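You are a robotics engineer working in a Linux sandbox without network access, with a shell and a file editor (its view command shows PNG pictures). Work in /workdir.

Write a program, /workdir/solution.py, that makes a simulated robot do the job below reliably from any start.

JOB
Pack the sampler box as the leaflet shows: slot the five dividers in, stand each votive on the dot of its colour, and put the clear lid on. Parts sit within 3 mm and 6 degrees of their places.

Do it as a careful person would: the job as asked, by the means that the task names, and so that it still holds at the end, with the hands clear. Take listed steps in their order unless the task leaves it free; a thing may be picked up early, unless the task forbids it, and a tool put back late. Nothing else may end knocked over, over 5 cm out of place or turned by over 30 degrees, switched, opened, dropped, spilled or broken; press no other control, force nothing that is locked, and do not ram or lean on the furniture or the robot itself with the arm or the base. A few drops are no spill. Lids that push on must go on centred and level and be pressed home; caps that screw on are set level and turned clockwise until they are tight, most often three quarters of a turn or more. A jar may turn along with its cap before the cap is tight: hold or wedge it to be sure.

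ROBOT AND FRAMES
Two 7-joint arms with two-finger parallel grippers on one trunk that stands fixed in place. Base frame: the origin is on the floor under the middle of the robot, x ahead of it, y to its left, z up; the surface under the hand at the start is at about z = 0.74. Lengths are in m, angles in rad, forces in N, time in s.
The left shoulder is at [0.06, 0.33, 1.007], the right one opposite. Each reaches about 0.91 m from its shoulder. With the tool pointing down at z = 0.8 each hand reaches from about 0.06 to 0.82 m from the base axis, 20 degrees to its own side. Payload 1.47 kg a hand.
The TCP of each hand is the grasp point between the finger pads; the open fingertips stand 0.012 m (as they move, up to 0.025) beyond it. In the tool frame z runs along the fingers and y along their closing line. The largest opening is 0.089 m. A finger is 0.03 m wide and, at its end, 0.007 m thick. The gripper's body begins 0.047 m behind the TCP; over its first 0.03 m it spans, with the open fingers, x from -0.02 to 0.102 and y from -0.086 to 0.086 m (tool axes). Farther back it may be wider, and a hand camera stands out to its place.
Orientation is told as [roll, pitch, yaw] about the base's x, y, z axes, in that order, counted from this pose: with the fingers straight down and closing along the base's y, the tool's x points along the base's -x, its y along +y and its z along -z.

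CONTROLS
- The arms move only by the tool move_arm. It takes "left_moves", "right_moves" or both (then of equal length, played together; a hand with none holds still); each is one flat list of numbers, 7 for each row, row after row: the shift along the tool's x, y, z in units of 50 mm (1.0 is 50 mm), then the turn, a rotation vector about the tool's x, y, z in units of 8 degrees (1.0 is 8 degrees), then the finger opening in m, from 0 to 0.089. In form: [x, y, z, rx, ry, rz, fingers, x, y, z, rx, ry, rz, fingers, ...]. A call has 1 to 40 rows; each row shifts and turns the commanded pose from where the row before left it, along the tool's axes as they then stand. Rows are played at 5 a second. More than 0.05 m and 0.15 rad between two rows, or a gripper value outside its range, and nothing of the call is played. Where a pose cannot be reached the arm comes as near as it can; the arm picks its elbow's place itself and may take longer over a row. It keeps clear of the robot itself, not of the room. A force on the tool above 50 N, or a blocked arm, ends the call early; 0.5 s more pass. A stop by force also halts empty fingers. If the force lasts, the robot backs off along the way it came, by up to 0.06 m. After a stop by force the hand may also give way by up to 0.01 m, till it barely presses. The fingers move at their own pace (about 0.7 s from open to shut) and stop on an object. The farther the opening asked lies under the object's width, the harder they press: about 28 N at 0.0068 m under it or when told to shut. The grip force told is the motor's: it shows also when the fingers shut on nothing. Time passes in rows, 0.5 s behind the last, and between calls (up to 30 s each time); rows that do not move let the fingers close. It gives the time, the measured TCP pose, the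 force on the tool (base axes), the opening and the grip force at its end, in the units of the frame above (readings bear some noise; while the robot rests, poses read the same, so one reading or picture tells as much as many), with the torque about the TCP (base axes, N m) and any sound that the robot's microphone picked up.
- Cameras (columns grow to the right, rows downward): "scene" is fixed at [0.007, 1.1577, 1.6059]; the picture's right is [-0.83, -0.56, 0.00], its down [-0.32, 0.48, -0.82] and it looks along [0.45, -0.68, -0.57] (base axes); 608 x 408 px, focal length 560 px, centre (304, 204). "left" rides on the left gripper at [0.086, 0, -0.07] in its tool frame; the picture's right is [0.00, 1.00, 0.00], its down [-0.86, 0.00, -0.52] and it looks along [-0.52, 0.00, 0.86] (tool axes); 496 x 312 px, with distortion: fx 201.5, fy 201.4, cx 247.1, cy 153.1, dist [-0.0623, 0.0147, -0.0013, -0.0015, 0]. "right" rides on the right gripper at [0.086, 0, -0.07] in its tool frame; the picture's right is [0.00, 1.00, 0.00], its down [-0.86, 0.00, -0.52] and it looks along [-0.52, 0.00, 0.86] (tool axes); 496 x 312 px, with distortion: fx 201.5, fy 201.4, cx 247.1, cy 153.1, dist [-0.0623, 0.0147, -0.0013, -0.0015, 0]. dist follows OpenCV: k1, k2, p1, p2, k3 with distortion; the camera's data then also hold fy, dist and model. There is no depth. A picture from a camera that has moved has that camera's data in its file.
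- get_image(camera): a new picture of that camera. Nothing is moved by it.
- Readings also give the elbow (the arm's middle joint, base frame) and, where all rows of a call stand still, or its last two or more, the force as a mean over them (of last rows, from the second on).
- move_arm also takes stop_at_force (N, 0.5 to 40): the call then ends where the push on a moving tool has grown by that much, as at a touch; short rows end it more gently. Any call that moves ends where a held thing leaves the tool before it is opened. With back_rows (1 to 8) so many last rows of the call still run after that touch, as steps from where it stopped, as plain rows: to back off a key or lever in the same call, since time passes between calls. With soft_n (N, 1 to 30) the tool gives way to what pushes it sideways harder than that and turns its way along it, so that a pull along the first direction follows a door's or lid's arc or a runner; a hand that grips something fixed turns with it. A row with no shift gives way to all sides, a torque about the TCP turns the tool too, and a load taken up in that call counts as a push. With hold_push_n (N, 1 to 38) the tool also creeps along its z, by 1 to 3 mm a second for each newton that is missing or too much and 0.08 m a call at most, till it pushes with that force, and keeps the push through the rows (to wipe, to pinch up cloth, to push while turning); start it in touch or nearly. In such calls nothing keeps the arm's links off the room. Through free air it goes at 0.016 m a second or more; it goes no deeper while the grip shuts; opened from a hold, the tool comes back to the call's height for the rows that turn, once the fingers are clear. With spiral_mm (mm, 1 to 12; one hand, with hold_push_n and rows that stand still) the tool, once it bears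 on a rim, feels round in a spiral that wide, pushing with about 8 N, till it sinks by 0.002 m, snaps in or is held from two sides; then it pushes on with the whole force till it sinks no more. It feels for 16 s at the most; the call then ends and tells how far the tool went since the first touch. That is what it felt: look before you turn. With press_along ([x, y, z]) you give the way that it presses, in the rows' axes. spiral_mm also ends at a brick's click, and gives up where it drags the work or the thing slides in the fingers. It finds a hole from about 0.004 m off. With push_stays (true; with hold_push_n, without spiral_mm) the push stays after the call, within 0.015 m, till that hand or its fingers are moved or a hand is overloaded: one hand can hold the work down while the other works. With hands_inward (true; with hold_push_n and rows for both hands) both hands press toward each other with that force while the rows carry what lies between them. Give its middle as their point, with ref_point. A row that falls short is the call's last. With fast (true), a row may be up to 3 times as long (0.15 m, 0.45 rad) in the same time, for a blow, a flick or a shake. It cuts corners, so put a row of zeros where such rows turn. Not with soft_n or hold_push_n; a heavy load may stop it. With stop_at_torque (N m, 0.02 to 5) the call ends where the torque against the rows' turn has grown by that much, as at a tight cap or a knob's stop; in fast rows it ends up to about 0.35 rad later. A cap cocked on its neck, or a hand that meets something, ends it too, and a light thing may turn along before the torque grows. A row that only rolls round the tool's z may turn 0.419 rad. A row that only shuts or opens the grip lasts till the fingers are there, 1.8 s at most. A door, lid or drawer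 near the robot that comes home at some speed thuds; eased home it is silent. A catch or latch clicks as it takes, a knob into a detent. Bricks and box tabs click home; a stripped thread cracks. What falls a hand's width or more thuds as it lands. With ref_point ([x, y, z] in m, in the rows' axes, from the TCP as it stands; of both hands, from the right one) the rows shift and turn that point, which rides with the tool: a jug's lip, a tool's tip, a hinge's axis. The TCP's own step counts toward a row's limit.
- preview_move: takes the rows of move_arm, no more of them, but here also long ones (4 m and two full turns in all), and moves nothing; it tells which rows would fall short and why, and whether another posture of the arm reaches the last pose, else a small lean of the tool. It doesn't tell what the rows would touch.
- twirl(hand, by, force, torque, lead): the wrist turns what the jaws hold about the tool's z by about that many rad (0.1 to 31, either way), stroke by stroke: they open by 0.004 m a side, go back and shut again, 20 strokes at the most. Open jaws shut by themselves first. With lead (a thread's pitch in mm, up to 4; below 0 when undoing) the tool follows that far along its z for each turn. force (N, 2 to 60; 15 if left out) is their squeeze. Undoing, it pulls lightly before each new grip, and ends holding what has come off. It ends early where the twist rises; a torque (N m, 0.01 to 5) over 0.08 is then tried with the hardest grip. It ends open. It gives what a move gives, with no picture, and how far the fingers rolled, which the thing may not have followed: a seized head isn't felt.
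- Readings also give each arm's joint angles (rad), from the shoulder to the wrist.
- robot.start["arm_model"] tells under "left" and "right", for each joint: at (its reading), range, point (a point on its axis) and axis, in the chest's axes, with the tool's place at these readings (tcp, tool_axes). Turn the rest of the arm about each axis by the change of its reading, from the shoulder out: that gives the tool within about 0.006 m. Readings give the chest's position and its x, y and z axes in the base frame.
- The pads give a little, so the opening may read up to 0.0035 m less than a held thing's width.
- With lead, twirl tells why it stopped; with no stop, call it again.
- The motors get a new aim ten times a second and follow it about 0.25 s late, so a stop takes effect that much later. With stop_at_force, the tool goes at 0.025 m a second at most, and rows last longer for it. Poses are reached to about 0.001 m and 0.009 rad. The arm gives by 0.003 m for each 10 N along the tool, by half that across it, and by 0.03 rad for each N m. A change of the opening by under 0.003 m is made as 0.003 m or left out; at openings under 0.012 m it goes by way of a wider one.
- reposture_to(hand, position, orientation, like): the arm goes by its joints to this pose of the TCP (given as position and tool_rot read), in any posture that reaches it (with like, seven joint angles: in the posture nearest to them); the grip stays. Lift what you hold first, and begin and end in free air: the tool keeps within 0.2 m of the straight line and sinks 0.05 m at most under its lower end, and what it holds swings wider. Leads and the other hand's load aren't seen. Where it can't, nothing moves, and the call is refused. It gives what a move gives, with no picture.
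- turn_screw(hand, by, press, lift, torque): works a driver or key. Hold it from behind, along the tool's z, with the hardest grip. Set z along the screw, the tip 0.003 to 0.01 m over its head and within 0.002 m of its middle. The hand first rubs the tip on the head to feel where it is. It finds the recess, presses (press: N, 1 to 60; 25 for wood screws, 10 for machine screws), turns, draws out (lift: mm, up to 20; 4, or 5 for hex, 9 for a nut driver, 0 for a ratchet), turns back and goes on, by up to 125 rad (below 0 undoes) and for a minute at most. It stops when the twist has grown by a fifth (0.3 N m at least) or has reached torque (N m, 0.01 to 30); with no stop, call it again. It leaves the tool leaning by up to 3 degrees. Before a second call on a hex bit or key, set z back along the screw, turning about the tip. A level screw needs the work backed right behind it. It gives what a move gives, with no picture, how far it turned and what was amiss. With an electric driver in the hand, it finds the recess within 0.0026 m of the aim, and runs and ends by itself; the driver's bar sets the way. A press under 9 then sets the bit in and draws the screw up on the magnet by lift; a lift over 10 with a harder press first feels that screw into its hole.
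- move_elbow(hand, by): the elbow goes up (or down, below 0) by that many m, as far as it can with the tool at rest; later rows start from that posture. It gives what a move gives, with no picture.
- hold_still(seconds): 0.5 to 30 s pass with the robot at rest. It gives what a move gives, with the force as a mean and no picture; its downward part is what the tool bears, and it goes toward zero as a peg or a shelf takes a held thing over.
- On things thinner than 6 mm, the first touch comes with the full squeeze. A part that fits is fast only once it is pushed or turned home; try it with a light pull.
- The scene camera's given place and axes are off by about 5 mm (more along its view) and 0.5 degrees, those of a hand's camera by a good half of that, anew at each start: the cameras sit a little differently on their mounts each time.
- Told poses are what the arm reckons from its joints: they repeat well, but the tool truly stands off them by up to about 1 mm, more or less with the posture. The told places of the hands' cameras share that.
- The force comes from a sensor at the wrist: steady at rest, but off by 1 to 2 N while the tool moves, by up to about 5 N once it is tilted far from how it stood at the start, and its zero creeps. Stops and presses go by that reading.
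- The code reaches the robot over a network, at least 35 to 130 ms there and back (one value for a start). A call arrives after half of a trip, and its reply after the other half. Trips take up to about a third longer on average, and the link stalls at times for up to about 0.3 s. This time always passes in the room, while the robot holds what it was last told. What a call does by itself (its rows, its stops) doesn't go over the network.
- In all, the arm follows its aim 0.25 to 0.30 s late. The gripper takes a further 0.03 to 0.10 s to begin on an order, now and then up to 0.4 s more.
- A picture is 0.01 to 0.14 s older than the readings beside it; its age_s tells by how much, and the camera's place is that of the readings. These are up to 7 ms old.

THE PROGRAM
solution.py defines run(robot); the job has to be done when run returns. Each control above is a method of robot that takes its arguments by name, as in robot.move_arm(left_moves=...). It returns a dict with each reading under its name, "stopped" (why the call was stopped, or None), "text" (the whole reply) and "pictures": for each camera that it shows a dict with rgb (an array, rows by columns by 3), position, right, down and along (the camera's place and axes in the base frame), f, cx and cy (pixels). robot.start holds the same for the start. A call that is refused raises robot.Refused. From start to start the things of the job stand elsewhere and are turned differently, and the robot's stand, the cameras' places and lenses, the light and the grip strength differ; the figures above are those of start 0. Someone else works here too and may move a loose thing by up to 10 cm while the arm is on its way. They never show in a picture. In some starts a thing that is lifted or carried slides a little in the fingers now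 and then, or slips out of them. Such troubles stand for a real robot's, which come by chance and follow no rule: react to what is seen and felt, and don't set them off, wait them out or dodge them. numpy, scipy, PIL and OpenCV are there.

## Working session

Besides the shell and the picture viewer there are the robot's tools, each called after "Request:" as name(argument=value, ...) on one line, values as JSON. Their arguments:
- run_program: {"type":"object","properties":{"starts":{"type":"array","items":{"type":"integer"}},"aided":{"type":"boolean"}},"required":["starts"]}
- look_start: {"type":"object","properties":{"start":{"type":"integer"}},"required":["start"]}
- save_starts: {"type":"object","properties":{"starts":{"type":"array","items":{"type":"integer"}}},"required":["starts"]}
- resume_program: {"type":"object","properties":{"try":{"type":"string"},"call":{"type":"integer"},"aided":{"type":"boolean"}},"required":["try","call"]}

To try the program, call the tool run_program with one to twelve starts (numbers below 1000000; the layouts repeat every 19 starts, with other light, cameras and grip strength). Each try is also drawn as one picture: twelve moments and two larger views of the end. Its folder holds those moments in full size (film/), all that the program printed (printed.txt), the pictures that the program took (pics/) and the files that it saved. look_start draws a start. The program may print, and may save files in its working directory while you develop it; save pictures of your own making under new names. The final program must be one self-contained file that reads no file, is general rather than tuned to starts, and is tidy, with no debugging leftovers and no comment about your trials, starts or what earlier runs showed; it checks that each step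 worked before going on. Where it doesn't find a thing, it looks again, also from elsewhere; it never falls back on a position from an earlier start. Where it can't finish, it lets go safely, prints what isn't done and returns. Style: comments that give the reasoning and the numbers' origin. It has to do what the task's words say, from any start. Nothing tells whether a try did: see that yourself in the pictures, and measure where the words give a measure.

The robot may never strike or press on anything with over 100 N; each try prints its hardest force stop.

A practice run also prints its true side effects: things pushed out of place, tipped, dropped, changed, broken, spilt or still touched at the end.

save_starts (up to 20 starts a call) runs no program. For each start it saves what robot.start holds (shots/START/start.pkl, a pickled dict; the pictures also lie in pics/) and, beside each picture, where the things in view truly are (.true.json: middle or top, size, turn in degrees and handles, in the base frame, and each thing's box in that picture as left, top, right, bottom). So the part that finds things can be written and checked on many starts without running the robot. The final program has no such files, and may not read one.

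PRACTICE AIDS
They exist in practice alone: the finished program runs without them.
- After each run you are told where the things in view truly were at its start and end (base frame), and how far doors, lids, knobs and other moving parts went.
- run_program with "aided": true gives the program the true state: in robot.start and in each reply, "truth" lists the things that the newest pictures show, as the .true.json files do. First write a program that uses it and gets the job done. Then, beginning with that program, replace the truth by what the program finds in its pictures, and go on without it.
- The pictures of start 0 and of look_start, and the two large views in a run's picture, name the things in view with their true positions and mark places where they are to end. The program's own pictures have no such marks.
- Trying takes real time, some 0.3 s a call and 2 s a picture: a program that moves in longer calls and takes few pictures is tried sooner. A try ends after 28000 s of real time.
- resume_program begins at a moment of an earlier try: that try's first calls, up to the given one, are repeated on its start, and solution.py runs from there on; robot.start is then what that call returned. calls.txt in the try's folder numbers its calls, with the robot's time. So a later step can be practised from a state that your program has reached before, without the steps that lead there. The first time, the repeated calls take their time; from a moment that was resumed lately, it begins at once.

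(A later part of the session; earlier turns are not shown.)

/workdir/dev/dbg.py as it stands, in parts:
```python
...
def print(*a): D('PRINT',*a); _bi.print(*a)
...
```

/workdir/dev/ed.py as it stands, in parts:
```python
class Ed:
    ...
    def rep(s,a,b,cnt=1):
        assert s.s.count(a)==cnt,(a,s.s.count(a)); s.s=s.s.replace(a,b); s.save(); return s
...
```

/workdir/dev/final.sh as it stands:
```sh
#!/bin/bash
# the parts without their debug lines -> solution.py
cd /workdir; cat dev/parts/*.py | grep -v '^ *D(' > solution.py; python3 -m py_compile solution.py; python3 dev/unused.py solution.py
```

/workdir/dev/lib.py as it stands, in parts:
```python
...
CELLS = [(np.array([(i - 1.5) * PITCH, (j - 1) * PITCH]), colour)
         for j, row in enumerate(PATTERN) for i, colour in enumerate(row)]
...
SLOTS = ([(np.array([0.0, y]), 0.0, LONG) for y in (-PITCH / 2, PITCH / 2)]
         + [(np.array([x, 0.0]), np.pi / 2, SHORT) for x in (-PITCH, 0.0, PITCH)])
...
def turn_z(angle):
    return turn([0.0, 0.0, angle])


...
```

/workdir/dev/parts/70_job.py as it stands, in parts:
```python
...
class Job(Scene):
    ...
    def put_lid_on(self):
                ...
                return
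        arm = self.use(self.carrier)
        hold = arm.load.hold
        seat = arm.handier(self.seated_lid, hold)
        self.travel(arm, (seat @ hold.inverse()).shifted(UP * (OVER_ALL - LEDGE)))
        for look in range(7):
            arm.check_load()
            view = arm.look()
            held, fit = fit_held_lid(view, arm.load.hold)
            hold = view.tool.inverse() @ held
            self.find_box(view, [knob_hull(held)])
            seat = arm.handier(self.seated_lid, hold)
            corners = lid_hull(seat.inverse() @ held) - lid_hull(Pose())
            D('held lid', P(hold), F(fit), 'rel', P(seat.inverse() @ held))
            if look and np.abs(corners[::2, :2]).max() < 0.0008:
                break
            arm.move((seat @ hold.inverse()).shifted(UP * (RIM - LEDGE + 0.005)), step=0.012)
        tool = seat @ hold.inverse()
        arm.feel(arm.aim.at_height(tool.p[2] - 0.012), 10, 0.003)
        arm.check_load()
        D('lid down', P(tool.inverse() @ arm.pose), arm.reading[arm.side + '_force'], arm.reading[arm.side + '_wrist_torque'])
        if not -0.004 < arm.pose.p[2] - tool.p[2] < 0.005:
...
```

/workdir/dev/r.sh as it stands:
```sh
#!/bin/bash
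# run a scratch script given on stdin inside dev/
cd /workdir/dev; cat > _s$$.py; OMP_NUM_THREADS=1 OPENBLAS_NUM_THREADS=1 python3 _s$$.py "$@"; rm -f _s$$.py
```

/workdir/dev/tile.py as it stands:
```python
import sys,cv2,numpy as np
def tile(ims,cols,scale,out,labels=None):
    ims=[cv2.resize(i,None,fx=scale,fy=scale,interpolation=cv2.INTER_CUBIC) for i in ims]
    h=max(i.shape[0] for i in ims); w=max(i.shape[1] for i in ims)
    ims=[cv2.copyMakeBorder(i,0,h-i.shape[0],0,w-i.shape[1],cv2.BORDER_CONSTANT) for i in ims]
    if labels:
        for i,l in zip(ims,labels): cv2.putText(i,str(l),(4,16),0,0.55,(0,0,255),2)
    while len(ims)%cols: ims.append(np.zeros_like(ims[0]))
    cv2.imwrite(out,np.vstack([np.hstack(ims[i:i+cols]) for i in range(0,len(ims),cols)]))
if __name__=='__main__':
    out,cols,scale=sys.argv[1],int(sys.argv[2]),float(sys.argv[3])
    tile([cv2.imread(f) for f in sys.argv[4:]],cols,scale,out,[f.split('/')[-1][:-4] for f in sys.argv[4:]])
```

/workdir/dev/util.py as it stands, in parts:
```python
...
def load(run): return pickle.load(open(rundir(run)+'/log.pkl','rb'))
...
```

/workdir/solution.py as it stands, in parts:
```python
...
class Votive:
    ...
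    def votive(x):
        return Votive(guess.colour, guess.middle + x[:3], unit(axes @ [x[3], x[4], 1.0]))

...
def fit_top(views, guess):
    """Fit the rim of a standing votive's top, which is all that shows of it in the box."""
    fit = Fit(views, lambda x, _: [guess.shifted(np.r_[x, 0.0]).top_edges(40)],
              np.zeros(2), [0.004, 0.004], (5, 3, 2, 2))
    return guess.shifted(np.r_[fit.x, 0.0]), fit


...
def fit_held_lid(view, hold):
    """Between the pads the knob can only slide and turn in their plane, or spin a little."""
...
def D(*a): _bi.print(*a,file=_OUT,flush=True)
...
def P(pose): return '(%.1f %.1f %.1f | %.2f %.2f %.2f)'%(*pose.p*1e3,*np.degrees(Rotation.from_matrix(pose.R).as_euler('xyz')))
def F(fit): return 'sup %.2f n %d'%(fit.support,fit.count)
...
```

```bash
cd /workdir/dev; ./final.sh; diff final_v1.py ../solution.py | grep -v '^<' | cut -c1-125; python3 -m pyflakes ../solution.py 2>&1 | head; grep -nE "\bD\(|open\(|pickle|truth|start [0-9]" ../solution.py
```

```text
unused local put_lid_on fit
549,550c549,575
---
> def finger_edges(tool):
>     """Of each wide-open finger: its end, and its pad's edges at the tip and on the far side.
> 
>     The lines are from the middle of the finger's inner tip edge, as a hundred pictures
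>     show them on average. A finger is darker than what lies behind it.
>     """
>     lines = [([0.013, 0.0045, 0.0], [0.013, 0.0085, 0.0], [0, 0, -1]),
>              ([-0.007, 0.0014, 0.0], [0.007, 0.0014, 0.0], [0, 1, 0]),
>              ([-0.015, 0.0005, -0.008], [-0.015, 0.0005, -0.022], [0, 1, 0])]
>     tip, edges = [0.0, WIDE_OPEN / 2, tip_reach(WIDE_OPEN)], []
>     for line, side in itertools.product(lines, (-1, 1)):
>         start, end, inward = (np.array(line) + [tip, tip, [0, 0, 0]]) * [1, side, 1]
>         edges.append(Edges(tool @ line_points(start, end, 6), tool.R @ unit(end - start),
>                            tool.R @ inward, brighter=True))
>     return edges
> 
> 
> def fit_mount(views, box):
>     """The camera's true place on the hand, from views of the empty box from several sides.
> 
>     At the box's distance a shift of the camera looks much like a turn; the fingers,
>     which are half as far away, tell the two apart.
>     """
>     unmasked = [copy.copy(view) for view in views]
>     for view in unmasked:
>         view.clear = np.ones_like(view.clear)
> 
552,553c577,578
---
>         view.camera = view.tool @ TOLD_MOUNT.nudged(x[3:])
>         return finger_edges(view.tool) if view in unmasked else box_edges(flat_pose(*x[:3]), view)
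556,558c581,583
---
>     fit = Fit(views + unmasked, model, [*box.p[:2], box.yaw, 0, 0, 0, 0, 0, 0],
>               [0.01, 0.01, 0.1] + [0.003] * 3 + [0.005] * 3, (9, 7, 5, 3, 2, 2))
>     return TOLD_MOUNT.nudged(fit.x[3:]), flat_pose(*fit.x[:3]), fit
926a952,958
> def fit_knob(views, head):
>     """Fit the middle of the knob's head."""
>     fit = Fit(views, lambda x, view: knob_edges(Pose(x - HEAD_HEIGHT * UP), view), head, [0.004] * 3,
>               (6, 4, 3, 2))
>     return fit.x, fit
> 
> 
976,977c1008
---
>     head, _ = fit_knob(views, head)
996c1027
---
>     lids = [Pose(head, tilt @ turn_z(yaw)) @ Pose(-HEAD_HEIGHT * UP) for tilt in tilts for yaw in yaws]
1055a1087
>         self.miss = np.zeros(3)   # how far from their aim it tends to stand votives, in the tool's axes
1290a1323,1326
>     @property
>     def seated_lid(self):
>         return self.box @ Pose((LEDGE + LID_HIGH) * UP)
> 
1393,1394c1429,1431
---
>         wide, views = list(itertools.islice(self.wide_views([arm]), 1)), []
>         self.box = next(map(search_box, wide), None) or self.box or self.seek_box()
>         # The arm's own error goes with its posture, so only views from one place are fitted.
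1398,1399c1435,1436
---
>             mount, box, fit = fit_mount(views, guess)
>             if fit.support > 0.85 and fit.count > 850:            # one picture has about 340 points
1401c1438,1440
---
>                 for view in wide:
>                     view.camera = view.tool @ mount
>                 self.leaflet = self.leaflet or find_leaflet(wide + views)
1497a1537
>             # A lid that has fallen may lie askew on the rack, or with its knob 0.13 m up on the votives.
1499,1500c1539
---
>                       if len(views) == 2 and miss < 0.006 and 0.05 < point[2] - TABLE < 0.14]
1513a1553
>             yield self.seated_lid @ (HEAD_HEIGHT * UP)
1545c1585,1588
---
>             if votive.upright and self.in_box(votive.middle) and abs(votive.foot[2] - FLOOR) < 0.001:
>                 fitted, fit = fit_top([clear], votive)
>             else:
>                 fitted, fit = fit_votive([clear], votive, STANDING if votive.upright else KNOWN_TILT)
1557a1601,1605
>     def votives_at(self, place):
>         """The loose votives that leave no room for one to stand like this."""
>         return [votive for votive in self.votives
>                 if np.linalg.norm((votive.middle - place.middle)[:2]) < 2 * VOTIVE_RADIUS]
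> 
1910c1958
---
>             if gap > least_gap and not self.votives_at(place):
1967c2015,2016
---
>         wanted.sort(key=lambda votive: (votive.colour != colour, apart[votive]))
>         for seen in self.votives_at(self.on_dot(index)) + wanted:
1996c2045
---
>         if votive.upright and 0.0001 < abs(rise) < 0.003:
2022,2023c2071,2072
---
>     def lower(self, arm, tool, place):
>         """Set the held votive down as the Votive place, with the tool at about this pose."""
2026c2075,2078
---
>         proud = arm.pose.p[2] - tool.p[2]
>         if proud > VOTIVE_HIGH - 0.010:       # only another votive is that high
>             self.votives.append(place)
>         if proud > 0.012:
2034,2035c2086,2088
---
>             room = Room(self.obstacles(), BOARD, NARROW)
>             gap, tool = self.best_pose(arm, hold.shifted(arm.miss), self.on_dot(index), room)
>             if gap < LEAST_GAP * 0.7 or self.votives_at(self.on_dot(index)):
2041c2094
---
>         self.lower(arm, tool, self.on_dot(index))
2046c2099,2101
---
>         miss = self.check_votive([view], index, self.votives.pop(), 0.0018)
>         if np.linalg.norm(miss) < 0.004:      # most of one miss is chance, so a quarter is taken
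>             arm.miss += tool.R.T @ miss / 4
2060c2115
---
>         self.lower(arm, tool, votive)
2065c2120,2123
---
>         """Count the cell as filled if its votive stands on the dot, else the votive as loose.
> 
>         Gives how far it was seen to miss the dot.
>         """
2068c2126
---
>         miss = votive.middle - self.on_dot(index).middle
2070c2128
---
>         if votive.sure and np.linalg.norm(miss) < tolerance:
2073a2132
>         return miss * votive.sure
2076,2077c2135,2136
---
>         """Measure all packed votives again from two sides, and the lid if it is on."""
>         views = []
2079,2080c2138,2139
---
>             self.find_box(view, [knob_hull(self.seated_lid)] * self.closed)
>             views.append(view)
2082a2142,2145
>         self.reviewed = True
>         if self.closed:
>             self.check_lid(views)
>             views = [view.without([knob_hull(self.lid)]) for view in views]
2085d2147
2105c2167
---
>             grasp, seat = self.lid @ hold.inverse(), arm.handier(self.seated_lid, hold) @ hold.inverse()
2121,2123d2182
2127c2186
---
>             if self.in_box(self.lid.p, 0.1) and self.lid.p[2] > self.seated_lid.p[2] - 0.005:
2132c2191,2192
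---
>         seat = arm.handier(self.seated_lid, hold)
>         self.travel(arm, (seat @ hold.inverse()).shifted(UP * (OVER_ALL - LEDGE)))
2139c2199
---
>             seat = arm.handier(self.seated_lid, hold)
2151,2155d2210
2156a2212,2222
> 
>     def check_lid(self, views):
>         """The outline may not show against a light table, but the knob does.
> 
>         With any part of the lid caught on the rim, the knob would stand 7 mm too high.
>         """
>         self.lid = self.seated_lid
>         head, fit = fit_knob(views, self.lid @ (HEAD_HEIGHT * UP))
>         if fit.support < 0.5 or np.linalg.norm(head - self.lid @ (HEAD_HEIGHT * UP)) > 0.003:
>             self.closed = False
>             raise Trouble("the lid does not sit on the box")
python3.13: No module named pyflakes
```

```bash
cd /workdir/dev; python3 - <<'E'
from ed import Ed
Ed('70_job.py').rep("held, fit = fit_held_lid(view, arm.load.hold)","held, _ = fit_held_lid(view, arm.load.hold)").rep("D('held lid', P(hold), F(fit),","D('held lid', P(hold), F(_),")
Ed('30_box.py').rep('''    The lines are from the middle of the finger's inner tip edge, as a hundred pictures
    show them on average. A finger is darker than what lies behind it.
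''','''    Each line has its two ends, as measured in pictures from the middle of the pad's tip,
    and the way into the finger, which is darker than what lies behind it.
''')
Ed('70_job.py').rep('''        if votive.upright and 0.0001 < abs(rise) < 0.003:
''','''        if votive.upright and 0.0001 < abs(rise) < 0.003:         # fit it again, at that level
''')
Ed('60_scene.py').rep('''                fitted, fit = fit_top([clear], votive)
''','''                fitted, fit = fit_top([clear], votive)        # its cell hides the rest
''')
E
./final.sh; cp ../solution.py final_v2.py; md5sum ../solution.py; wc -l ../solution.py; sed -n '/def put_lid_on/,/def take_lid_off/p' ../solution.py
```

```text
853c505ef5875375b81ae96639f38626  ../solution.py
2298 ../solution.py
    def put_lid_on(self):
        if not self.carrier:
            self.take_lid()
            if self.in_box(self.lid.p, 0.1) and self.lid.p[2] > self.seated_lid.p[2] - 0.005:
                self.reviewed = False     # it lay on the box, so it may have struck the votives
                return
        arm = self.use(self.carrier)
        hold = arm.load.hold
        seat = arm.handier(self.seated_lid, hold)
        self.travel(arm, (seat @ hold.inverse()).shifted(UP * (OVER_ALL - LEDGE)))
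        for look in range(7):
            arm.check_load()
            view = arm.look()
            held, _ = fit_held_lid(view, arm.load.hold)
            hold = view.tool.inverse() @ held
            self.find_box(view, [knob_hull(held)])
            seat = arm.handier(self.seated_lid, hold)
            corners = lid_hull(seat.inverse() @ held) - lid_hull(Pose())
            if look and np.abs(corners[::2, :2]).max() < 0.0008:
                break
            arm.move((seat @ hold.inverse()).shifted(UP * (RIM - LEDGE + 0.005)), step=0.012)
        tool = seat @ hold.inverse()
        arm.feel(arm.aim.at_height(tool.p[2] - 0.012), 10, 0.003)
        arm.check_load()
        if not -0.004 < arm.pose.p[2] - tool.p[2] < 0.005:
            raise Trouble("the lid did not go down over the rim")
        self.lid = seat
        self.let_go(arm, 0.04, 0.07)
        self.closed, self.reviewed = True, False

    def check_lid(self, views):
        """The outline may not show against a light table, but the knob does.

        With any part of the lid caught on the rim, the knob would stand 7 mm too high.
        """
        self.lid = self.seated_lid
        head, fit = fit_knob(views, self.lid @ (HEAD_HEIGHT * UP))
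        if fit.support < 0.5 or np.linalg.norm(head - self.lid @ (HEAD_HEIGHT * UP)) > 0.003:
            self.closed = False
            raise Trouble("the lid does not sit on the box")

    def take_lid_off(self):
```

Request:
run_program(starts=[510,511,512,513,514,515,516,517,518,527])

```text
start 510: the program ran to its end; ended at 888 s after 426 calls; force stops 0; side effects: none; picture: runs/051_start510/film.png
truly, at the start (base frame, m): sampler box middle [0.639, -0.119, 0.757], turned 174.0 degrees; long divider middle [0.669, -0.373, 0.762], turned -90.0 degrees; long divider middle [0.638, -0.373, 0.762], turned -90.0 degrees; short divider middle [0.607, -0.373, 0.762], turned -90.0 degrees; short divider middle [0.576, -0.373, 0.762], turned -90.0 degrees; short divider middle [0.545, -0.373, 0.762], turned -90.0 degrees; votive middle [0.618, 0.221, 0.773], turned -89.0 degrees; votive middle [0.736, 0.067, 0.773], turned -41.0 degrees; votive middle [0.553, 0.153, 0.773], turned -89.0 degrees; votive middle [0.685, 0.223, 0.773], turned -89.0 degrees; votive middle [0.687, 0.335, 0.765], turned -65.0 degrees; votive middle [0.62, 0.154, 0.773], turned -89.0 degrees; votive middle [0.766, 0.309, 0.765], turned 139.0 degrees; votive middle [0.554, 0.086, 0.773], turned -89.0 degrees; votive middle [0.687, 0.156, 0.773], turned -89.0 degrees; votive middle [0.551, 0.22, 0.773], turned -89.0 degrees
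truly, at the end (base frame, m): sampler box middle [0.639, -0.119, 0.757], turned 174.0 degrees; long divider middle [0.637, -0.144, 0.761], turned -6.0 degrees; long divider middle [0.642, -0.093, 0.761], turned -6.0 degrees; short divider middle [0.588, -0.113, 0.761], turned -96.0 degrees; short divider middle [0.639, -0.118, 0.761], turned -96.0 degrees; short divider middle [0.691, -0.123, 0.761], turned -96.0 degrees; votive middle [0.566, -0.059, 0.772], turned -116.0 degrees; votive middle [0.659, -0.172, 0.772], turned -32.0 degrees; votive middle [0.671, -0.07, 0.772], turned -77.0 degrees; votive middle [0.558, -0.163, 0.772], turned -41.0 degrees; votive middle [0.563, -0.111, 0.772], turned -115.0 degrees; votive middle [0.666, -0.12, 0.772], turned -91.0 degrees; votive middle [0.613, -0.116, 0.772], turned 85.0 degrees; votive middle [0.716, -0.126, 0.772], turned -86.0 degrees; votive middle [0.609, -0.168, 0.772], turned -98.0 degrees; votive middle [0.618, -0.064, 0.772], turned 92.0 degrees
The box is packed and closed.

start 511: the program ran to its end; ended at 883 s after 455 calls; force stops 0; side effects: none; picture: runs/051_start511/film.png
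truly, at the start (base frame, m): sampler box middle [0.656, -0.037, 0.757], turned 167.0 degrees; long divider middle [0.67, -0.325, 0.762], turned -86.0 degrees; long divider middle [0.639, -0.327, 0.762], turned -86.0 degrees; short divider middle [0.608, -0.33, 0.762], turned -86.0 degrees; short divider middle [0.577, -0.332, 0.762], turned -86.0 degrees; short divider middle [0.546, -0.334, 0.762], turned -86.0 degrees; votive middle [0.626, 0.27, 0.773], turned -90.0 degrees; votive middle [0.693, 0.136, 0.773], turned -90.0 degrees; votive middle [0.559, 0.203, 0.773], turned -90.0 degrees; votive middle [0.693, 0.27, 0.773], turned -90.0 degrees; votive middle [0.76, 0.136, 0.773], turned -90.0 degrees; votive middle [0.626, 0.203, 0.773], turned -90.0 degrees; votive middle [0.818, 0.35, 0.765], turned -109.0 degrees; votive middle [0.559, 0.136, 0.773], turned -90.0 degrees; votive middle [0.693, 0.203, 0.773], turned -90.0 degrees; votive middle [0.559, 0.27, 0.773], turned -90.0 degrees
truly, at the end (base frame, m): sampler box middle [0.657, -0.036, 0.757], turned 166.0 degrees; long divider middle [0.651, -0.062, 0.761], turned -14.0 degrees; long divider middle [0.663, -0.011, 0.761], turned -14.0 degrees; short divider middle [0.607, -0.024, 0.761], turned 76.0 degrees; short divider middle [0.657, -0.036, 0.761], turned 76.0 degrees; short divider middle [0.708, -0.049, 0.761], turned 76.0 degrees; votive middle [0.594, 0.032, 0.772], turned -93.0 degrees; votive middle [0.671, -0.092, 0.772], turned -95.0 degrees; votive middle [0.695, 0.008, 0.772], turned -90.0 degrees; votive middle [0.568, -0.069, 0.772], turned -141.0 degrees; votive middle [0.581, -0.017, 0.772], turned -54.0 degrees; votive middle [0.682, -0.041, 0.772], turned -101.0 degrees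; votive middle [0.632, -0.031, 0.772], turned -79.0 degrees; votive middle [0.733, -0.054, 0.772], turned -68.0 degrees; votive middle [0.745, -0.005, 0.772], turned -90.0 degrees; votive middle [0.62, -0.08, 0.772], turned -48.0 degrees
stand votive 3 (yellow) on its dot: the left arm: stopped in row 5 (left hand): the held thing left the tool; the commanded pose is now the measured one
stand votive 9 (red) on its dot: the fingers did not find the part
The box is packed and closed.

start 512: the program ran to its end; ended at 994 s after 466 calls; force stops 0; side effects: none; picture: runs/051_start512/film.png
truly, at the start (base frame, m): sampler box middle [0.656, -0.057, 0.757], turned 174.0 degrees; long divider middle [0.669, -0.323, 0.762], turned -90.0 degrees; long divider middle [0.638, -0.323, 0.762], turned -90.0 degrees; short divider middle [0.607, -0.323, 0.762], turned -90.0 degrees; short divider middle [0.576, -0.323, 0.762], turned -90.0 degrees; short divider middle [0.545, -0.323, 0.762], turned -90.0 degrees; votive middle [0.626, 0.27, 0.773], turned -90.0 degrees; votive middle [0.693, 0.136, 0.773], turned -90.0 degrees; votive middle [0.559, 0.203, 0.773], turned -90.0 degrees; votive middle [0.693, 0.27, 0.773], turned -90.0 degrees; votive middle [0.856, 0.316, 0.765], turned 62.0 degrees; votive middle [0.626, 0.203, 0.773], turned -90.0 degrees; votive middle [0.788, 0.142, 0.773], turned -4.0 degrees; votive middle [0.559, 0.136, 0.773], turned -90.0 degrees; votive middle [0.693, 0.203, 0.773], turned -90.0 degrees; votive middle [0.559, 0.27, 0.773], turned -90.0 degrees
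truly, at the end (base frame, m): sampler box middle [0.657, -0.057, 0.757], turned 174.0 degrees; long divider middle [0.655, -0.082, 0.761], turned -6.0 degrees; long divider middle [0.66, -0.031, 0.761], turned -6.0 degrees; short divider middle [0.606, -0.051, 0.761], turned 84.0 degrees; short divider middle [0.658, -0.057, 0.761], turned 84.0 degrees; short divider middle [0.709, -0.062, 0.761], turned 84.0 degrees; votive middle [0.586, 0.003, 0.772], turned -101.0 degrees; votive middle [0.637, -0.002, 0.772], turned -93.0 degrees; votive middle [0.689, -0.008, 0.772], turned -105.0 degrees; votive middle [0.576, -0.1, 0.772], turned -45.0 degrees; votive middle [0.581, -0.049, 0.772], turned 132.0 degrees; votive middle [0.684, -0.059, 0.772], turned -129.0 degrees; votive middle [0.632, -0.054, 0.772], turned -25.0 degrees; votive middle [0.735, -0.064, 0.772], turned -15.0 degrees; votive middle [0.741, -0.013, 0.772], turned -108.0 degrees; votive middle [0.627, -0.106, 0.772], turned -134.0 degrees
The box is packed and closed.

start 513: the program ran to its end; ended at 914 s after 457 calls; force stops 0; side effects: none; picture: runs/051_start513/film.png
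truly, at the start (base frame, m): sampler box middle [0.575, 0.094, 0.757], turned -83.0 degrees; long divider middle [0.619, -0.173, 0.762], turned -90.0 degrees; long divider middle [0.588, -0.173, 0.762], turned -90.0 degrees; short divider middle [0.557, -0.173, 0.762], turned -90.0 degrees; short divider middle [0.526, -0.173, 0.762], turned -90.0 degrees; short divider middle [0.495, -0.173, 0.762], turned -90.0 degrees; votive middle [0.577, 0.42, 0.773], turned -90.0 degrees; votive middle [0.644, 0.286, 0.773], turned -90.0 degrees; votive middle [0.51, 0.353, 0.773], turned -90.0 degrees; votive middle [0.644, 0.42, 0.773], turned -90.0 degrees; votive middle [0.742, 0.265, 0.773], turned -10.0 degrees; votive middle [0.577, 0.353, 0.773], turned -90.0 degrees; votive middle [0.806, 0.451, 0.765], turned 96.0 degrees; votive middle [0.51, 0.286, 0.773], turned -90.0 degrees; votive middle [0.644, 0.353, 0.773], turned -90.0 degrees; votive middle [0.51, 0.42, 0.773], turned -90.0 degrees
truly, at the end (base frame, m): sampler box middle [0.576, 0.094, 0.757], turned -83.0 degrees; long divider middle [0.55, 0.091, 0.761], turned 97.0 degrees; long divider middle [0.602, 0.097, 0.761], turned 97.0 degrees; short divider middle [0.57, 0.146, 0.761], turned 7.0 degrees; short divider middle [0.576, 0.095, 0.761], turned 7.0 degrees; short divider middle [0.582, 0.043, 0.761], turned -173.0 degrees; votive middle [0.534, 0.011, 0.772], turned -117.0 degrees; votive middle [0.624, 0.126, 0.772], turned -129.0 degrees; votive middle [0.631, 0.075, 0.772], turned -141.0 degrees; votive middle [0.516, 0.165, 0.772], turned -39.0 degrees; votive middle [0.566, 0.173, 0.772], turned -44.0 degrees; votive middle [0.578, 0.067, 0.772], turned -137.0 degrees; votive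 middle [0.573, 0.121, 0.772], turned -102.0 degrees; votive middle [0.585, 0.017, 0.772], turned -92.0 degrees; votive middle [0.637, 0.024, 0.772], turned -114.0 degrees; votive middle [0.521, 0.114, 0.772], turned -138.0 degrees
stand votive 1 (blue) on its dot: the fingers did not find the part
stand votive 5 (purple) on its dot: the votive is no longer where it was
The box is packed and closed.

start 514: the program ran to its end; ended at 884 s after 430 calls; force stops 0; side effects: none; picture: runs/051_start514/film.png
truly, at the start (base frame, m): sampler box middle [0.512, -0.029, 0.757], turned -89.0 degrees; long divider middle [0.62, -0.321, 0.762], turned -92.0 degrees; long divider middle [0.589, -0.32, 0.762], turned -92.0 degrees; short divider middle [0.558, -0.319, 0.762], turned -92.0 degrees; short divider middle [0.527, -0.318, 0.762], turned -92.0 degrees; short divider middle [0.496, -0.317, 0.762], turned -92.0 degrees; votive middle [0.576, 0.27, 0.773], turned -90.0 degrees; votive middle [0.643, 0.136, 0.773], turned -90.0 degrees; votive middle [0.509, 0.203, 0.773], turned -90.0 degrees; votive middle [0.643, 0.27, 0.773], turned -90.0 degrees; votive middle [0.728, 0.161, 0.773], turned 20.0 degrees; votive middle [0.576, 0.203, 0.773], turned -90.0 degrees; votive middle [0.704, 0.367, 0.765], turned -161.0 degrees; votive middle [0.509, 0.136, 0.773], turned -90.0 degrees; votive middle [0.643, 0.203, 0.773], turned -90.0 degrees; votive middle [0.509, 0.27, 0.773], turned -90.0 degrees
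truly, at the end (base frame, m): sampler box middle [0.513, -0.028, 0.757], turned -89.0 degrees; long divider middle [0.487, -0.028, 0.761], turned 91.0 degrees; long divider middle [0.539, -0.027, 0.761], turned 91.0 degrees; short divider middle [0.512, 0.025, 0.761], turned 1.0 degrees; short divider middle [0.513, -0.027, 0.761], turned 1.0 degrees; short divider middle [0.514, -0.079, 0.761], turned 1.0 degrees; votive middle [0.563, 0.051, 0.772], turned -135.0 degrees; votive middle [0.462, -0.054, 0.772], turned -27.0 degrees; votive middle [0.565, -0.052, 0.772], turned -129.0 degrees; votive middle [0.459, 0.049, 0.772], turned -87.0 degrees; votive middle [0.511, 0.05, 0.772], turned -13.0 degrees; votive middle [0.513, -0.054, 0.772], turned -118.0 degrees; votive middle [0.512, -0.002, 0.772], turned 154.0 degrees; votive middle [0.515, -0.106, 0.772], turned -93.0 degrees; votive middle [0.566, -0.104, 0.772], turned -117.0 degrees; votive middle [0.461, -0.003, 0.772], turned -129.0 degrees
The box is packed and closed.

start 515: the program ran to its end; ended at 913 s after 440 calls; force stops 0; side effects: none; picture: runs/051_start515/film.png
truly, at the start (base frame, m): sampler box middle [0.586, -0.048, 0.757], turned 175.0 degrees; long divider middle [0.669, -0.323, 0.762], turned -90.0 degrees; long divider middle [0.638, -0.323, 0.762], turned -90.0 degrees; short divider middle [0.607, -0.323, 0.762], turned -90.0 degrees; short divider middle [0.576, -0.323, 0.762], turned -90.0 degrees; short divider middle [0.545, -0.323, 0.762], turned -90.0 degrees; votive middle [0.627, 0.27, 0.773], turned -90.0 degrees; votive middle [0.819, 0.199, 0.769], turned -85.0 degrees; votive middle [0.56, 0.203, 0.773], turned -90.0 degrees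; votive middle [0.694, 0.27, 0.773], turned -90.0 degrees; votive middle [0.776, 0.125, 0.773], turned 42.0 degrees; votive middle [0.627, 0.203, 0.773], turned -90.0 degrees; votive middle [0.779, 0.263, 0.773], turned 100.0 degrees; votive middle [0.56, 0.136, 0.773], turned -90.0 degrees; votive middle [0.694, 0.203, 0.773], turned -90.0 degrees; votive middle [0.56, 0.27, 0.773], turned -90.0 degrees
truly, at the end (base frame, m): sampler box middle [0.586, -0.048, 0.757], turned 175.0 degrees; long divider middle [0.584, -0.074, 0.761], turned -5.0 degrees; long divider middle [0.589, -0.022, 0.761], turned -5.0 degrees; short divider middle [0.535, -0.043, 0.761], turned 85.0 degrees; short divider middle [0.587, -0.048, 0.761], turned 85.0 degrees; short divider middle [0.638, -0.052, 0.761], turned 85.0 degrees; votive middle [0.513, 0.01, 0.772], turned -117.0 degrees; votive middle [0.609, -0.101, 0.772], turned 0.0 degrees; votive middle [0.616, 0.001, 0.772], turned -99.0 degrees; votive middle [0.504, -0.094, 0.772], turned -123.0 degrees; votive middle [0.664, -0.056, 0.772], turned -3.0 degrees; votive middle [0.612, -0.051, 0.772], turned 147.0 degrees; votive middle [0.56, -0.046, 0.772], turned 91.0 degrees; votive middle [0.509, -0.042, 0.772], turned -100.0 degrees; votive middle [0.667, -0.003, 0.772], turned -96.0 degrees; votive middle [0.556, -0.098, 0.772], turned 138.0 degrees
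stand votive 1 (blue) on its dot: the fingers did not find the part
The box is packed and closed.

start 516: the program ran to its end; ended at 748 s after 381 calls; force stops 0; side effects: none; picture: runs/051_start516/film.png
truly, at the start (base frame, m): sampler box middle [0.525, -0.091, 0.757], turned -88.0 degrees; long divider middle [0.619, -0.373, 0.762], turned -90.0 degrees; long divider middle [0.588, -0.373, 0.762], turned -90.0 degrees; short divider middle [0.557, -0.373, 0.762], turned -90.0 degrees; short divider middle [0.526, -0.373, 0.762], turned -90.0 degrees; short divider middle [0.495, -0.373, 0.762], turned -90.0 degrees; votive middle [0.576, 0.22, 0.773], turned -90.0 degrees; votive middle [0.648, 0.066, 0.773], turned -55.0 degrees; votive middle [0.509, 0.153, 0.773], turned -90.0 degrees; votive middle [0.643, 0.22, 0.773], turned -90.0 degrees; votive middle [0.71, 0.086, 0.773], turned -90.0 degrees; votive middle [0.576, 0.153, 0.773], turned -90.0 degrees; votive middle [0.585, 0.334, 0.765], turned 142.0 degrees; votive middle [0.509, 0.086, 0.773], turned -90.0 degrees; votive middle [0.643, 0.153, 0.773], turned -90.0 degrees; votive middle [0.509, 0.22, 0.773], turned -90.0 degrees
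truly, at the end (base frame, m): sampler box middle [0.525, -0.091, 0.757], turned -88.0 degrees; long divider middle [0.499, -0.092, 0.761], turned -88.0 degrees; long divider middle [0.551, -0.09, 0.761], turned -88.0 degrees; short divider middle [0.523, -0.039, 0.761], turned 2.0 degrees; short divider middle [0.524, -0.091, 0.761], turned 2.0 degrees; short divider middle [0.526, -0.143, 0.761], turned 2.0 degrees; votive middle [0.475, -0.172, 0.772], turned -117.0 degrees; votive middle [0.575, -0.064, 0.772], turned -79.0 degrees; votive middle [0.578, -0.115, 0.772], turned -117.0 degrees; votive middle [0.471, -0.016, 0.772], turned -36.0 degrees; votive middle [0.523, -0.014, 0.772], turned -114.0 degrees; votive middle [0.526, -0.118, 0.772], turned -116.0 degrees; votive middle [0.524, -0.065, 0.772], turned 101.0 degrees; votive middle [0.528, -0.169, 0.772], turned -92.0 degrees; votive middle [0.58, -0.168, 0.772], turned -111.0 degrees; votive middle [0.472, -0.068, 0.772], turned -30.0 degrees
The box is packed and closed.

start 517: the program ran to its end; ended at 740 s after 363 calls; force stops 0; side effects: none; picture: runs/051_start517/film.png
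truly, at the start (base frame, m): sampler box middle [0.551, 0.058, 0.757], turned 3.0 degrees; long divider middle [0.669, -0.223, 0.762], turned -90.0 degrees; long divider middle [0.638, -0.223, 0.762], turned -90.0 degrees; short divider middle [0.607, -0.223, 0.762], turned -90.0 degrees; short divider middle [0.576, -0.223, 0.762], turned -90.0 degrees; short divider middle [0.545, -0.223, 0.762], turned -90.0 degrees; votive middle [0.626, 0.37, 0.773], turned -90.0 degrees; votive middle [0.693, 0.236, 0.773], turned -90.0 degrees; votive middle [0.559, 0.303, 0.773], turned -90.0 degrees; votive middle [0.693, 0.37, 0.773], turned -90.0 degrees; votive middle [0.782, 0.27, 0.773], turned 168.0 degrees; votive middle [0.626, 0.303, 0.773], turned -90.0 degrees; votive middle [0.78, 0.35, 0.773], turned 105.0 degrees; votive middle [0.559, 0.236, 0.773], turned -90.0 degrees; votive middle [0.693, 0.303, 0.773], turned -90.0 degrees; votive middle [0.559, 0.37, 0.773], turned -90.0 degrees
truly, at the end (base frame, m): sampler box middle [0.554, 0.06, 0.757], turned 2.0 degrees; long divider middle [0.553, 0.086, 0.761], turned 2.0 degrees; long divider middle [0.555, 0.034, 0.761], turned 2.0 degrees; short divider middle [0.606, 0.062, 0.761], turned 92.0 degrees; short divider middle [0.554, 0.06, 0.761], turned 92.0 degrees; short divider middle [0.502, 0.058, 0.761], turned 92.0 degrees; votive middle [0.633, 0.011, 0.772], turned -120.0 degrees; votive middle [0.582, 0.01, 0.772], turned -99.0 degrees; votive middle [0.53, 0.008, 0.772], turned -116.0 degrees; votive middle [0.629, 0.115, 0.772], turned -48.0 degrees; votive middle [0.631, 0.062, 0.772], turned 40.0 degrees; votive middle [0.527, 0.058, 0.772], turned 141.0 degrees; votive middle [0.579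, 0.061, 0.772], turned -86.0 degrees; votive middle [0.476, 0.057, 0.772], turned -129.0 degrees; votive middle [0.478, 0.005, 0.772], turned -119.0 degrees; votive middle [0.577, 0.113, 0.772], turned 135.0 degrees
The box is packed and closed.

start 518: the program ran to its end; ended at 920 s after 455 calls; force stops 0; side effects: none; picture: runs/051_start518/film.png
truly, at the start (base frame, m): sampler box middle [0.546, 0.108, 0.757], turned 94.0 degrees; long divider middle [0.669, -0.173, 0.762], turned -90.0 degrees; long divider middle [0.638, -0.173, 0.762], turned -90.0 degrees; short divider middle [0.607, -0.173, 0.762], turned -90.0 degrees; short divider middle [0.576, -0.173, 0.762], turned -90.0 degrees; short divider middle [0.545, -0.173, 0.762], turned -90.0 degrees; votive middle [0.627, 0.42, 0.773], turned -90.0 degrees; votive middle [0.694, 0.286, 0.773], turned -90.0 degrees; votive middle [0.56, 0.353, 0.773], turned -90.0 degrees; votive middle [0.694, 0.42, 0.773], turned -90.0 degrees; votive middle [0.818, 0.275, 0.768], turned 21.0 degrees; votive middle [0.627, 0.353, 0.773], turned -90.0 degrees; votive middle [0.78, 0.525, 0.765], turned 152.0 degrees; votive middle [0.56, 0.286, 0.773], turned -90.0 degrees; votive middle [0.694, 0.353, 0.773], turned -90.0 degrees; votive middle [0.56, 0.42, 0.773], turned -90.0 degrees
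truly, at the end (base frame, m): sampler box middle [0.546, 0.106, 0.757], turned 94.0 degrees; long divider middle [0.52, 0.105, 0.761], turned 94.0 degrees; long divider middle [0.571, 0.108, 0.761], turned 94.0 degrees; short divider middle [0.542, 0.158, 0.761], turned 4.0 degrees; short divider middle [0.546, 0.106, 0.761], turned 4.0 degrees; short divider middle [0.549, 0.055, 0.761], turned 5.0 degrees; votive middle [0.593, 0.188, 0.772], turned -147.0 degrees; votive middle [0.496, 0.075, 0.772], turned -123.0 degrees; votive middle [0.599, 0.084, 0.772], turned -141.0 degrees; votive middle [0.489, 0.18, 0.772], turned -138.0 degrees; votive middle [0.539, 0.183, 0.772], turned 81.0 degrees; votive middle [0.548, 0.08, 0.772], turned -132.0 degrees; votive middle [0.543, 0.133, 0.772], turned 146.0 degrees; votive middle [0.552, 0.028, 0.772], turned -114.0 degrees; votive middle [0.604, 0.032, 0.772], turned -114.0 degrees; votive middle [0.492, 0.129, 0.772], turned -30.0 degrees
The box is packed and closed.

start 527: the program ran to its end; ended at 971 s after 468 calls; force stops 0; side effects: none; picture: runs/051_start527/film.png
truly, at the start (base frame, m): sampler box middle [0.612, -0.098, 0.757], turned -81.0 degrees; long divider middle [0.719, -0.373, 0.762], turned -90.0 degrees; long divider middle [0.688, -0.373, 0.762], turned -90.0 degrees; short divider middle [0.657, -0.373, 0.762], turned -90.0 degrees; short divider middle [0.626, -0.373, 0.762], turned -90.0 degrees; short divider middle [0.595, -0.373, 0.762], turned -90.0 degrees; votive middle [0.676, 0.22, 0.773], turned -90.0 degrees; votive middle [0.904, 0.276, 0.765], turned 71.0 degrees; votive middle [0.609, 0.153, 0.773], turned -90.0 degrees; votive middle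 [0.743, 0.22, 0.773], turned -90.0 degrees; votive middle [0.76, 0.059, 0.773], turned 158.0 degrees; votive middle [0.676, 0.153, 0.773], turned -90.0 degrees; votive middle [0.654, 0.34, 0.765], turned 9.0 degrees; votive middle [0.609, 0.086, 0.773], turned -90.0 degrees; votive middle [0.743, 0.153, 0.773], turned -90.0 degrees; votive middle [0.609, 0.22, 0.773], turned -90.0 degrees
truly, at the end (base frame, m): sampler box middle [0.613, -0.098, 0.757], turned -82.0 degrees; long divider middle [0.587, -0.102, 0.761], turned 98.0 degrees; long divider middle [0.638, -0.094, 0.761], turned 98.0 degrees; short divider middle [0.605, -0.047, 0.761], turned 8.0 degrees; short divider middle [0.613, -0.098, 0.761], turned 8.0 degrees; short divider middle [0.62, -0.149, 0.761], turned 8.0 degrees; votive middle [0.573, -0.183, 0.772], turned -98.0 degrees; votive middle [0.565, -0.131, 0.772], turned 100.0 degrees; votive middle [0.668, -0.118, 0.772], turned -174.0 degrees; votive middle [0.675, -0.168, 0.772], turned -120.0 degrees; votive middle [0.601, -0.021, 0.772], turned 143.0 degrees; votive middle [0.617, -0.124, 0.772], turned -115.0 degrees; votive middle [0.609, -0.072, 0.772], turned -27.0 degrees; votive middle [0.625, -0.175, 0.772], turned -108.0 degrees; votive middle [0.551, -0.028, 0.772], turned -67.0 degrees; votive middle [0.558, -0.081, 0.772], turned -24.0 degrees
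stand votive 9 (red) on its dot: the fingers did not find the part
The box is packed and closed.
```

```bash
cd /workdir/dev; ls ../runs/051_start510 ../runs/051_start510/film; ./r.sh <<'E'
from util import *
from scipy.optimize import minimize_scalar
T={510:(639,-119,174,[(637,-144),(642,-93),(588,-113),(639,-118),(691,-123)],[(566,-59),(659,-172),(671,-70),(558,-163),(563,-111),(666,-120),(613,-116),(716,-126),(609,-168),(618,-64)]),
511:(657,-36,166,[(651,-62),(663,-11),(607,-24),(657,-36),(708,-49)],[(594,32),(671,-92),(695,8),(568,-69),(581,-17),(682,-41),(632,-31),(733,-54),(745,-5),(620,-80)]),
512:(657,-57,174,[(655,-82),(660,-31),(606,-51),(658,-57),(709,-62)],[(586,3),(637,-2),(689,-8),(576,-100),(581,-49),(684,-59),(632,-54),(735,-64),(741,-13),(627,-106)]),
513:(576,94,-83,[(550,91),(602,97),(570,146),(576,95),(582,43)],[(534,11),(624,126),(631,75),(516,165),(566,173),(578,67),(573,121),(585,17),(637,24),(521,114)]),
514:(513,-28,-89,[(487,-28),(539,-27),(512,25),(513,-27),(514,-79)],[(563,51),(462,-54),(565,-52),(459,49),(511,50),(513,-54),(512,-2),(515,-106),(566,-104),(461,-3)]),
515:(586,-48,175,[(584,-74),(589,-22),(535,-43),(587,-48),(638,-52)],[(513,10),(609,-101),(616,1),(504,-94),(664,-56),(612,-51),(560,-46),(509,-42),(667,-3),(556,-98)]),
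516:(525,-91,-88,[(499,-92),(551,-90),(523,-39),(524,-91),(526,-143)],[(475,-172),(575,-64),(578,-115),(471,-16),(523,-14),(526,-118),(524,-65),(528,-169),(580,-168),(472,-68)]),
517:(554,60,2,[(553,86),(555,34),(606,62),(554,60),(502,58)],[(633,11),(582,10),(530,8),(629,115),(631,62),(527,58),(579,61),(476,57),(478,5),(577,113)]),
518:(546,106,94,[(520,105),(571,108),(542,158),(546,106),(549,55)],[(593,188),(496,75),(599,84),(489,180),(539,183),(548,80),(543,133),(552,28),(604,32),(492,129)]),
527:(613,-98,-82,[(587,-102),(638,-94),(605,-47),(613,-98),(620,-149)],[(573,-183),(565,-131),(668,-118),(675,-168),(601,-21),(617,-124),(609,-72),(625,-175),(551,-28),(558,-81)])}
cells=np.array([c[0] for c in CELLS])*1e3; slots=np.array([s[0] for s in SLOTS])*1e3
for n,(x,y,a,ds,vs) in T.items():
    R=turn_z(np.radians(a))[:2,:2]
    f=lambda P_,G:np.linalg.norm(((np.array(P_)-[x,y])@R)[:,None]-G,axis=2).min(1)
    print(n,'dividers max %.1f'%f(ds,slots).max(),'votives max %.1f median %.1f'%(f(vs,cells).max(),np.median(f(vs,cells))))
ims=[]
for n in T:
    ps=sorted(glob.glob(f'/workdir/runs/051_start{n}/pics/*_[lr]*.png'),key=lambda p:int(p.split('/')[-1].split('_')[0]))
    im=cv2.imread(ps[-1]); cv2.putText(im,str(n),(5,20),0,0.7,(0,0,255),2); ims.append(im)
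ims+= [np.zeros_like(ims[0])]*2
cv2.imwrite('/workdir/v/ends051.png',np.vstack([np.hstack(ims[i:i+4]) for i in (0,4,8)]))
E
```

```text
../runs/051_start510:
calls.txt
film
film.png
pics
printed.txt
solution.py

../runs/051_start510/film:
00_0s.png
01_28s.png
02_68s.png
03_99s.png
04_147s.png
05_196s.png
06_274s.png
07_344s.png
08_486s.png
09_606s.png
10_799s.png
11_888s.png
510 dividers max 1.5 votives max 2.1 median 1.3
511 dividers max 0.8 votives max 1.6 median 1.1
512 dividers max 1.1 votives max 2.1 median 1.2
513 dividers max 1.0 votives max 1.7 median 0.9
514 dividers max 1.0 votives max 1.2 median 0.6
515 dividers max 1.0 votives max 1.9 median 0.9
516 dividers max 1.0 votives max 1.4 median 1.1
517 dividers max 0.2 votives max 1.5 median 1.0
518 dividers max 1.1 votives max 1.8 median 0.8
527 dividers max 0.9 votives max 1.5 median 0.6
```

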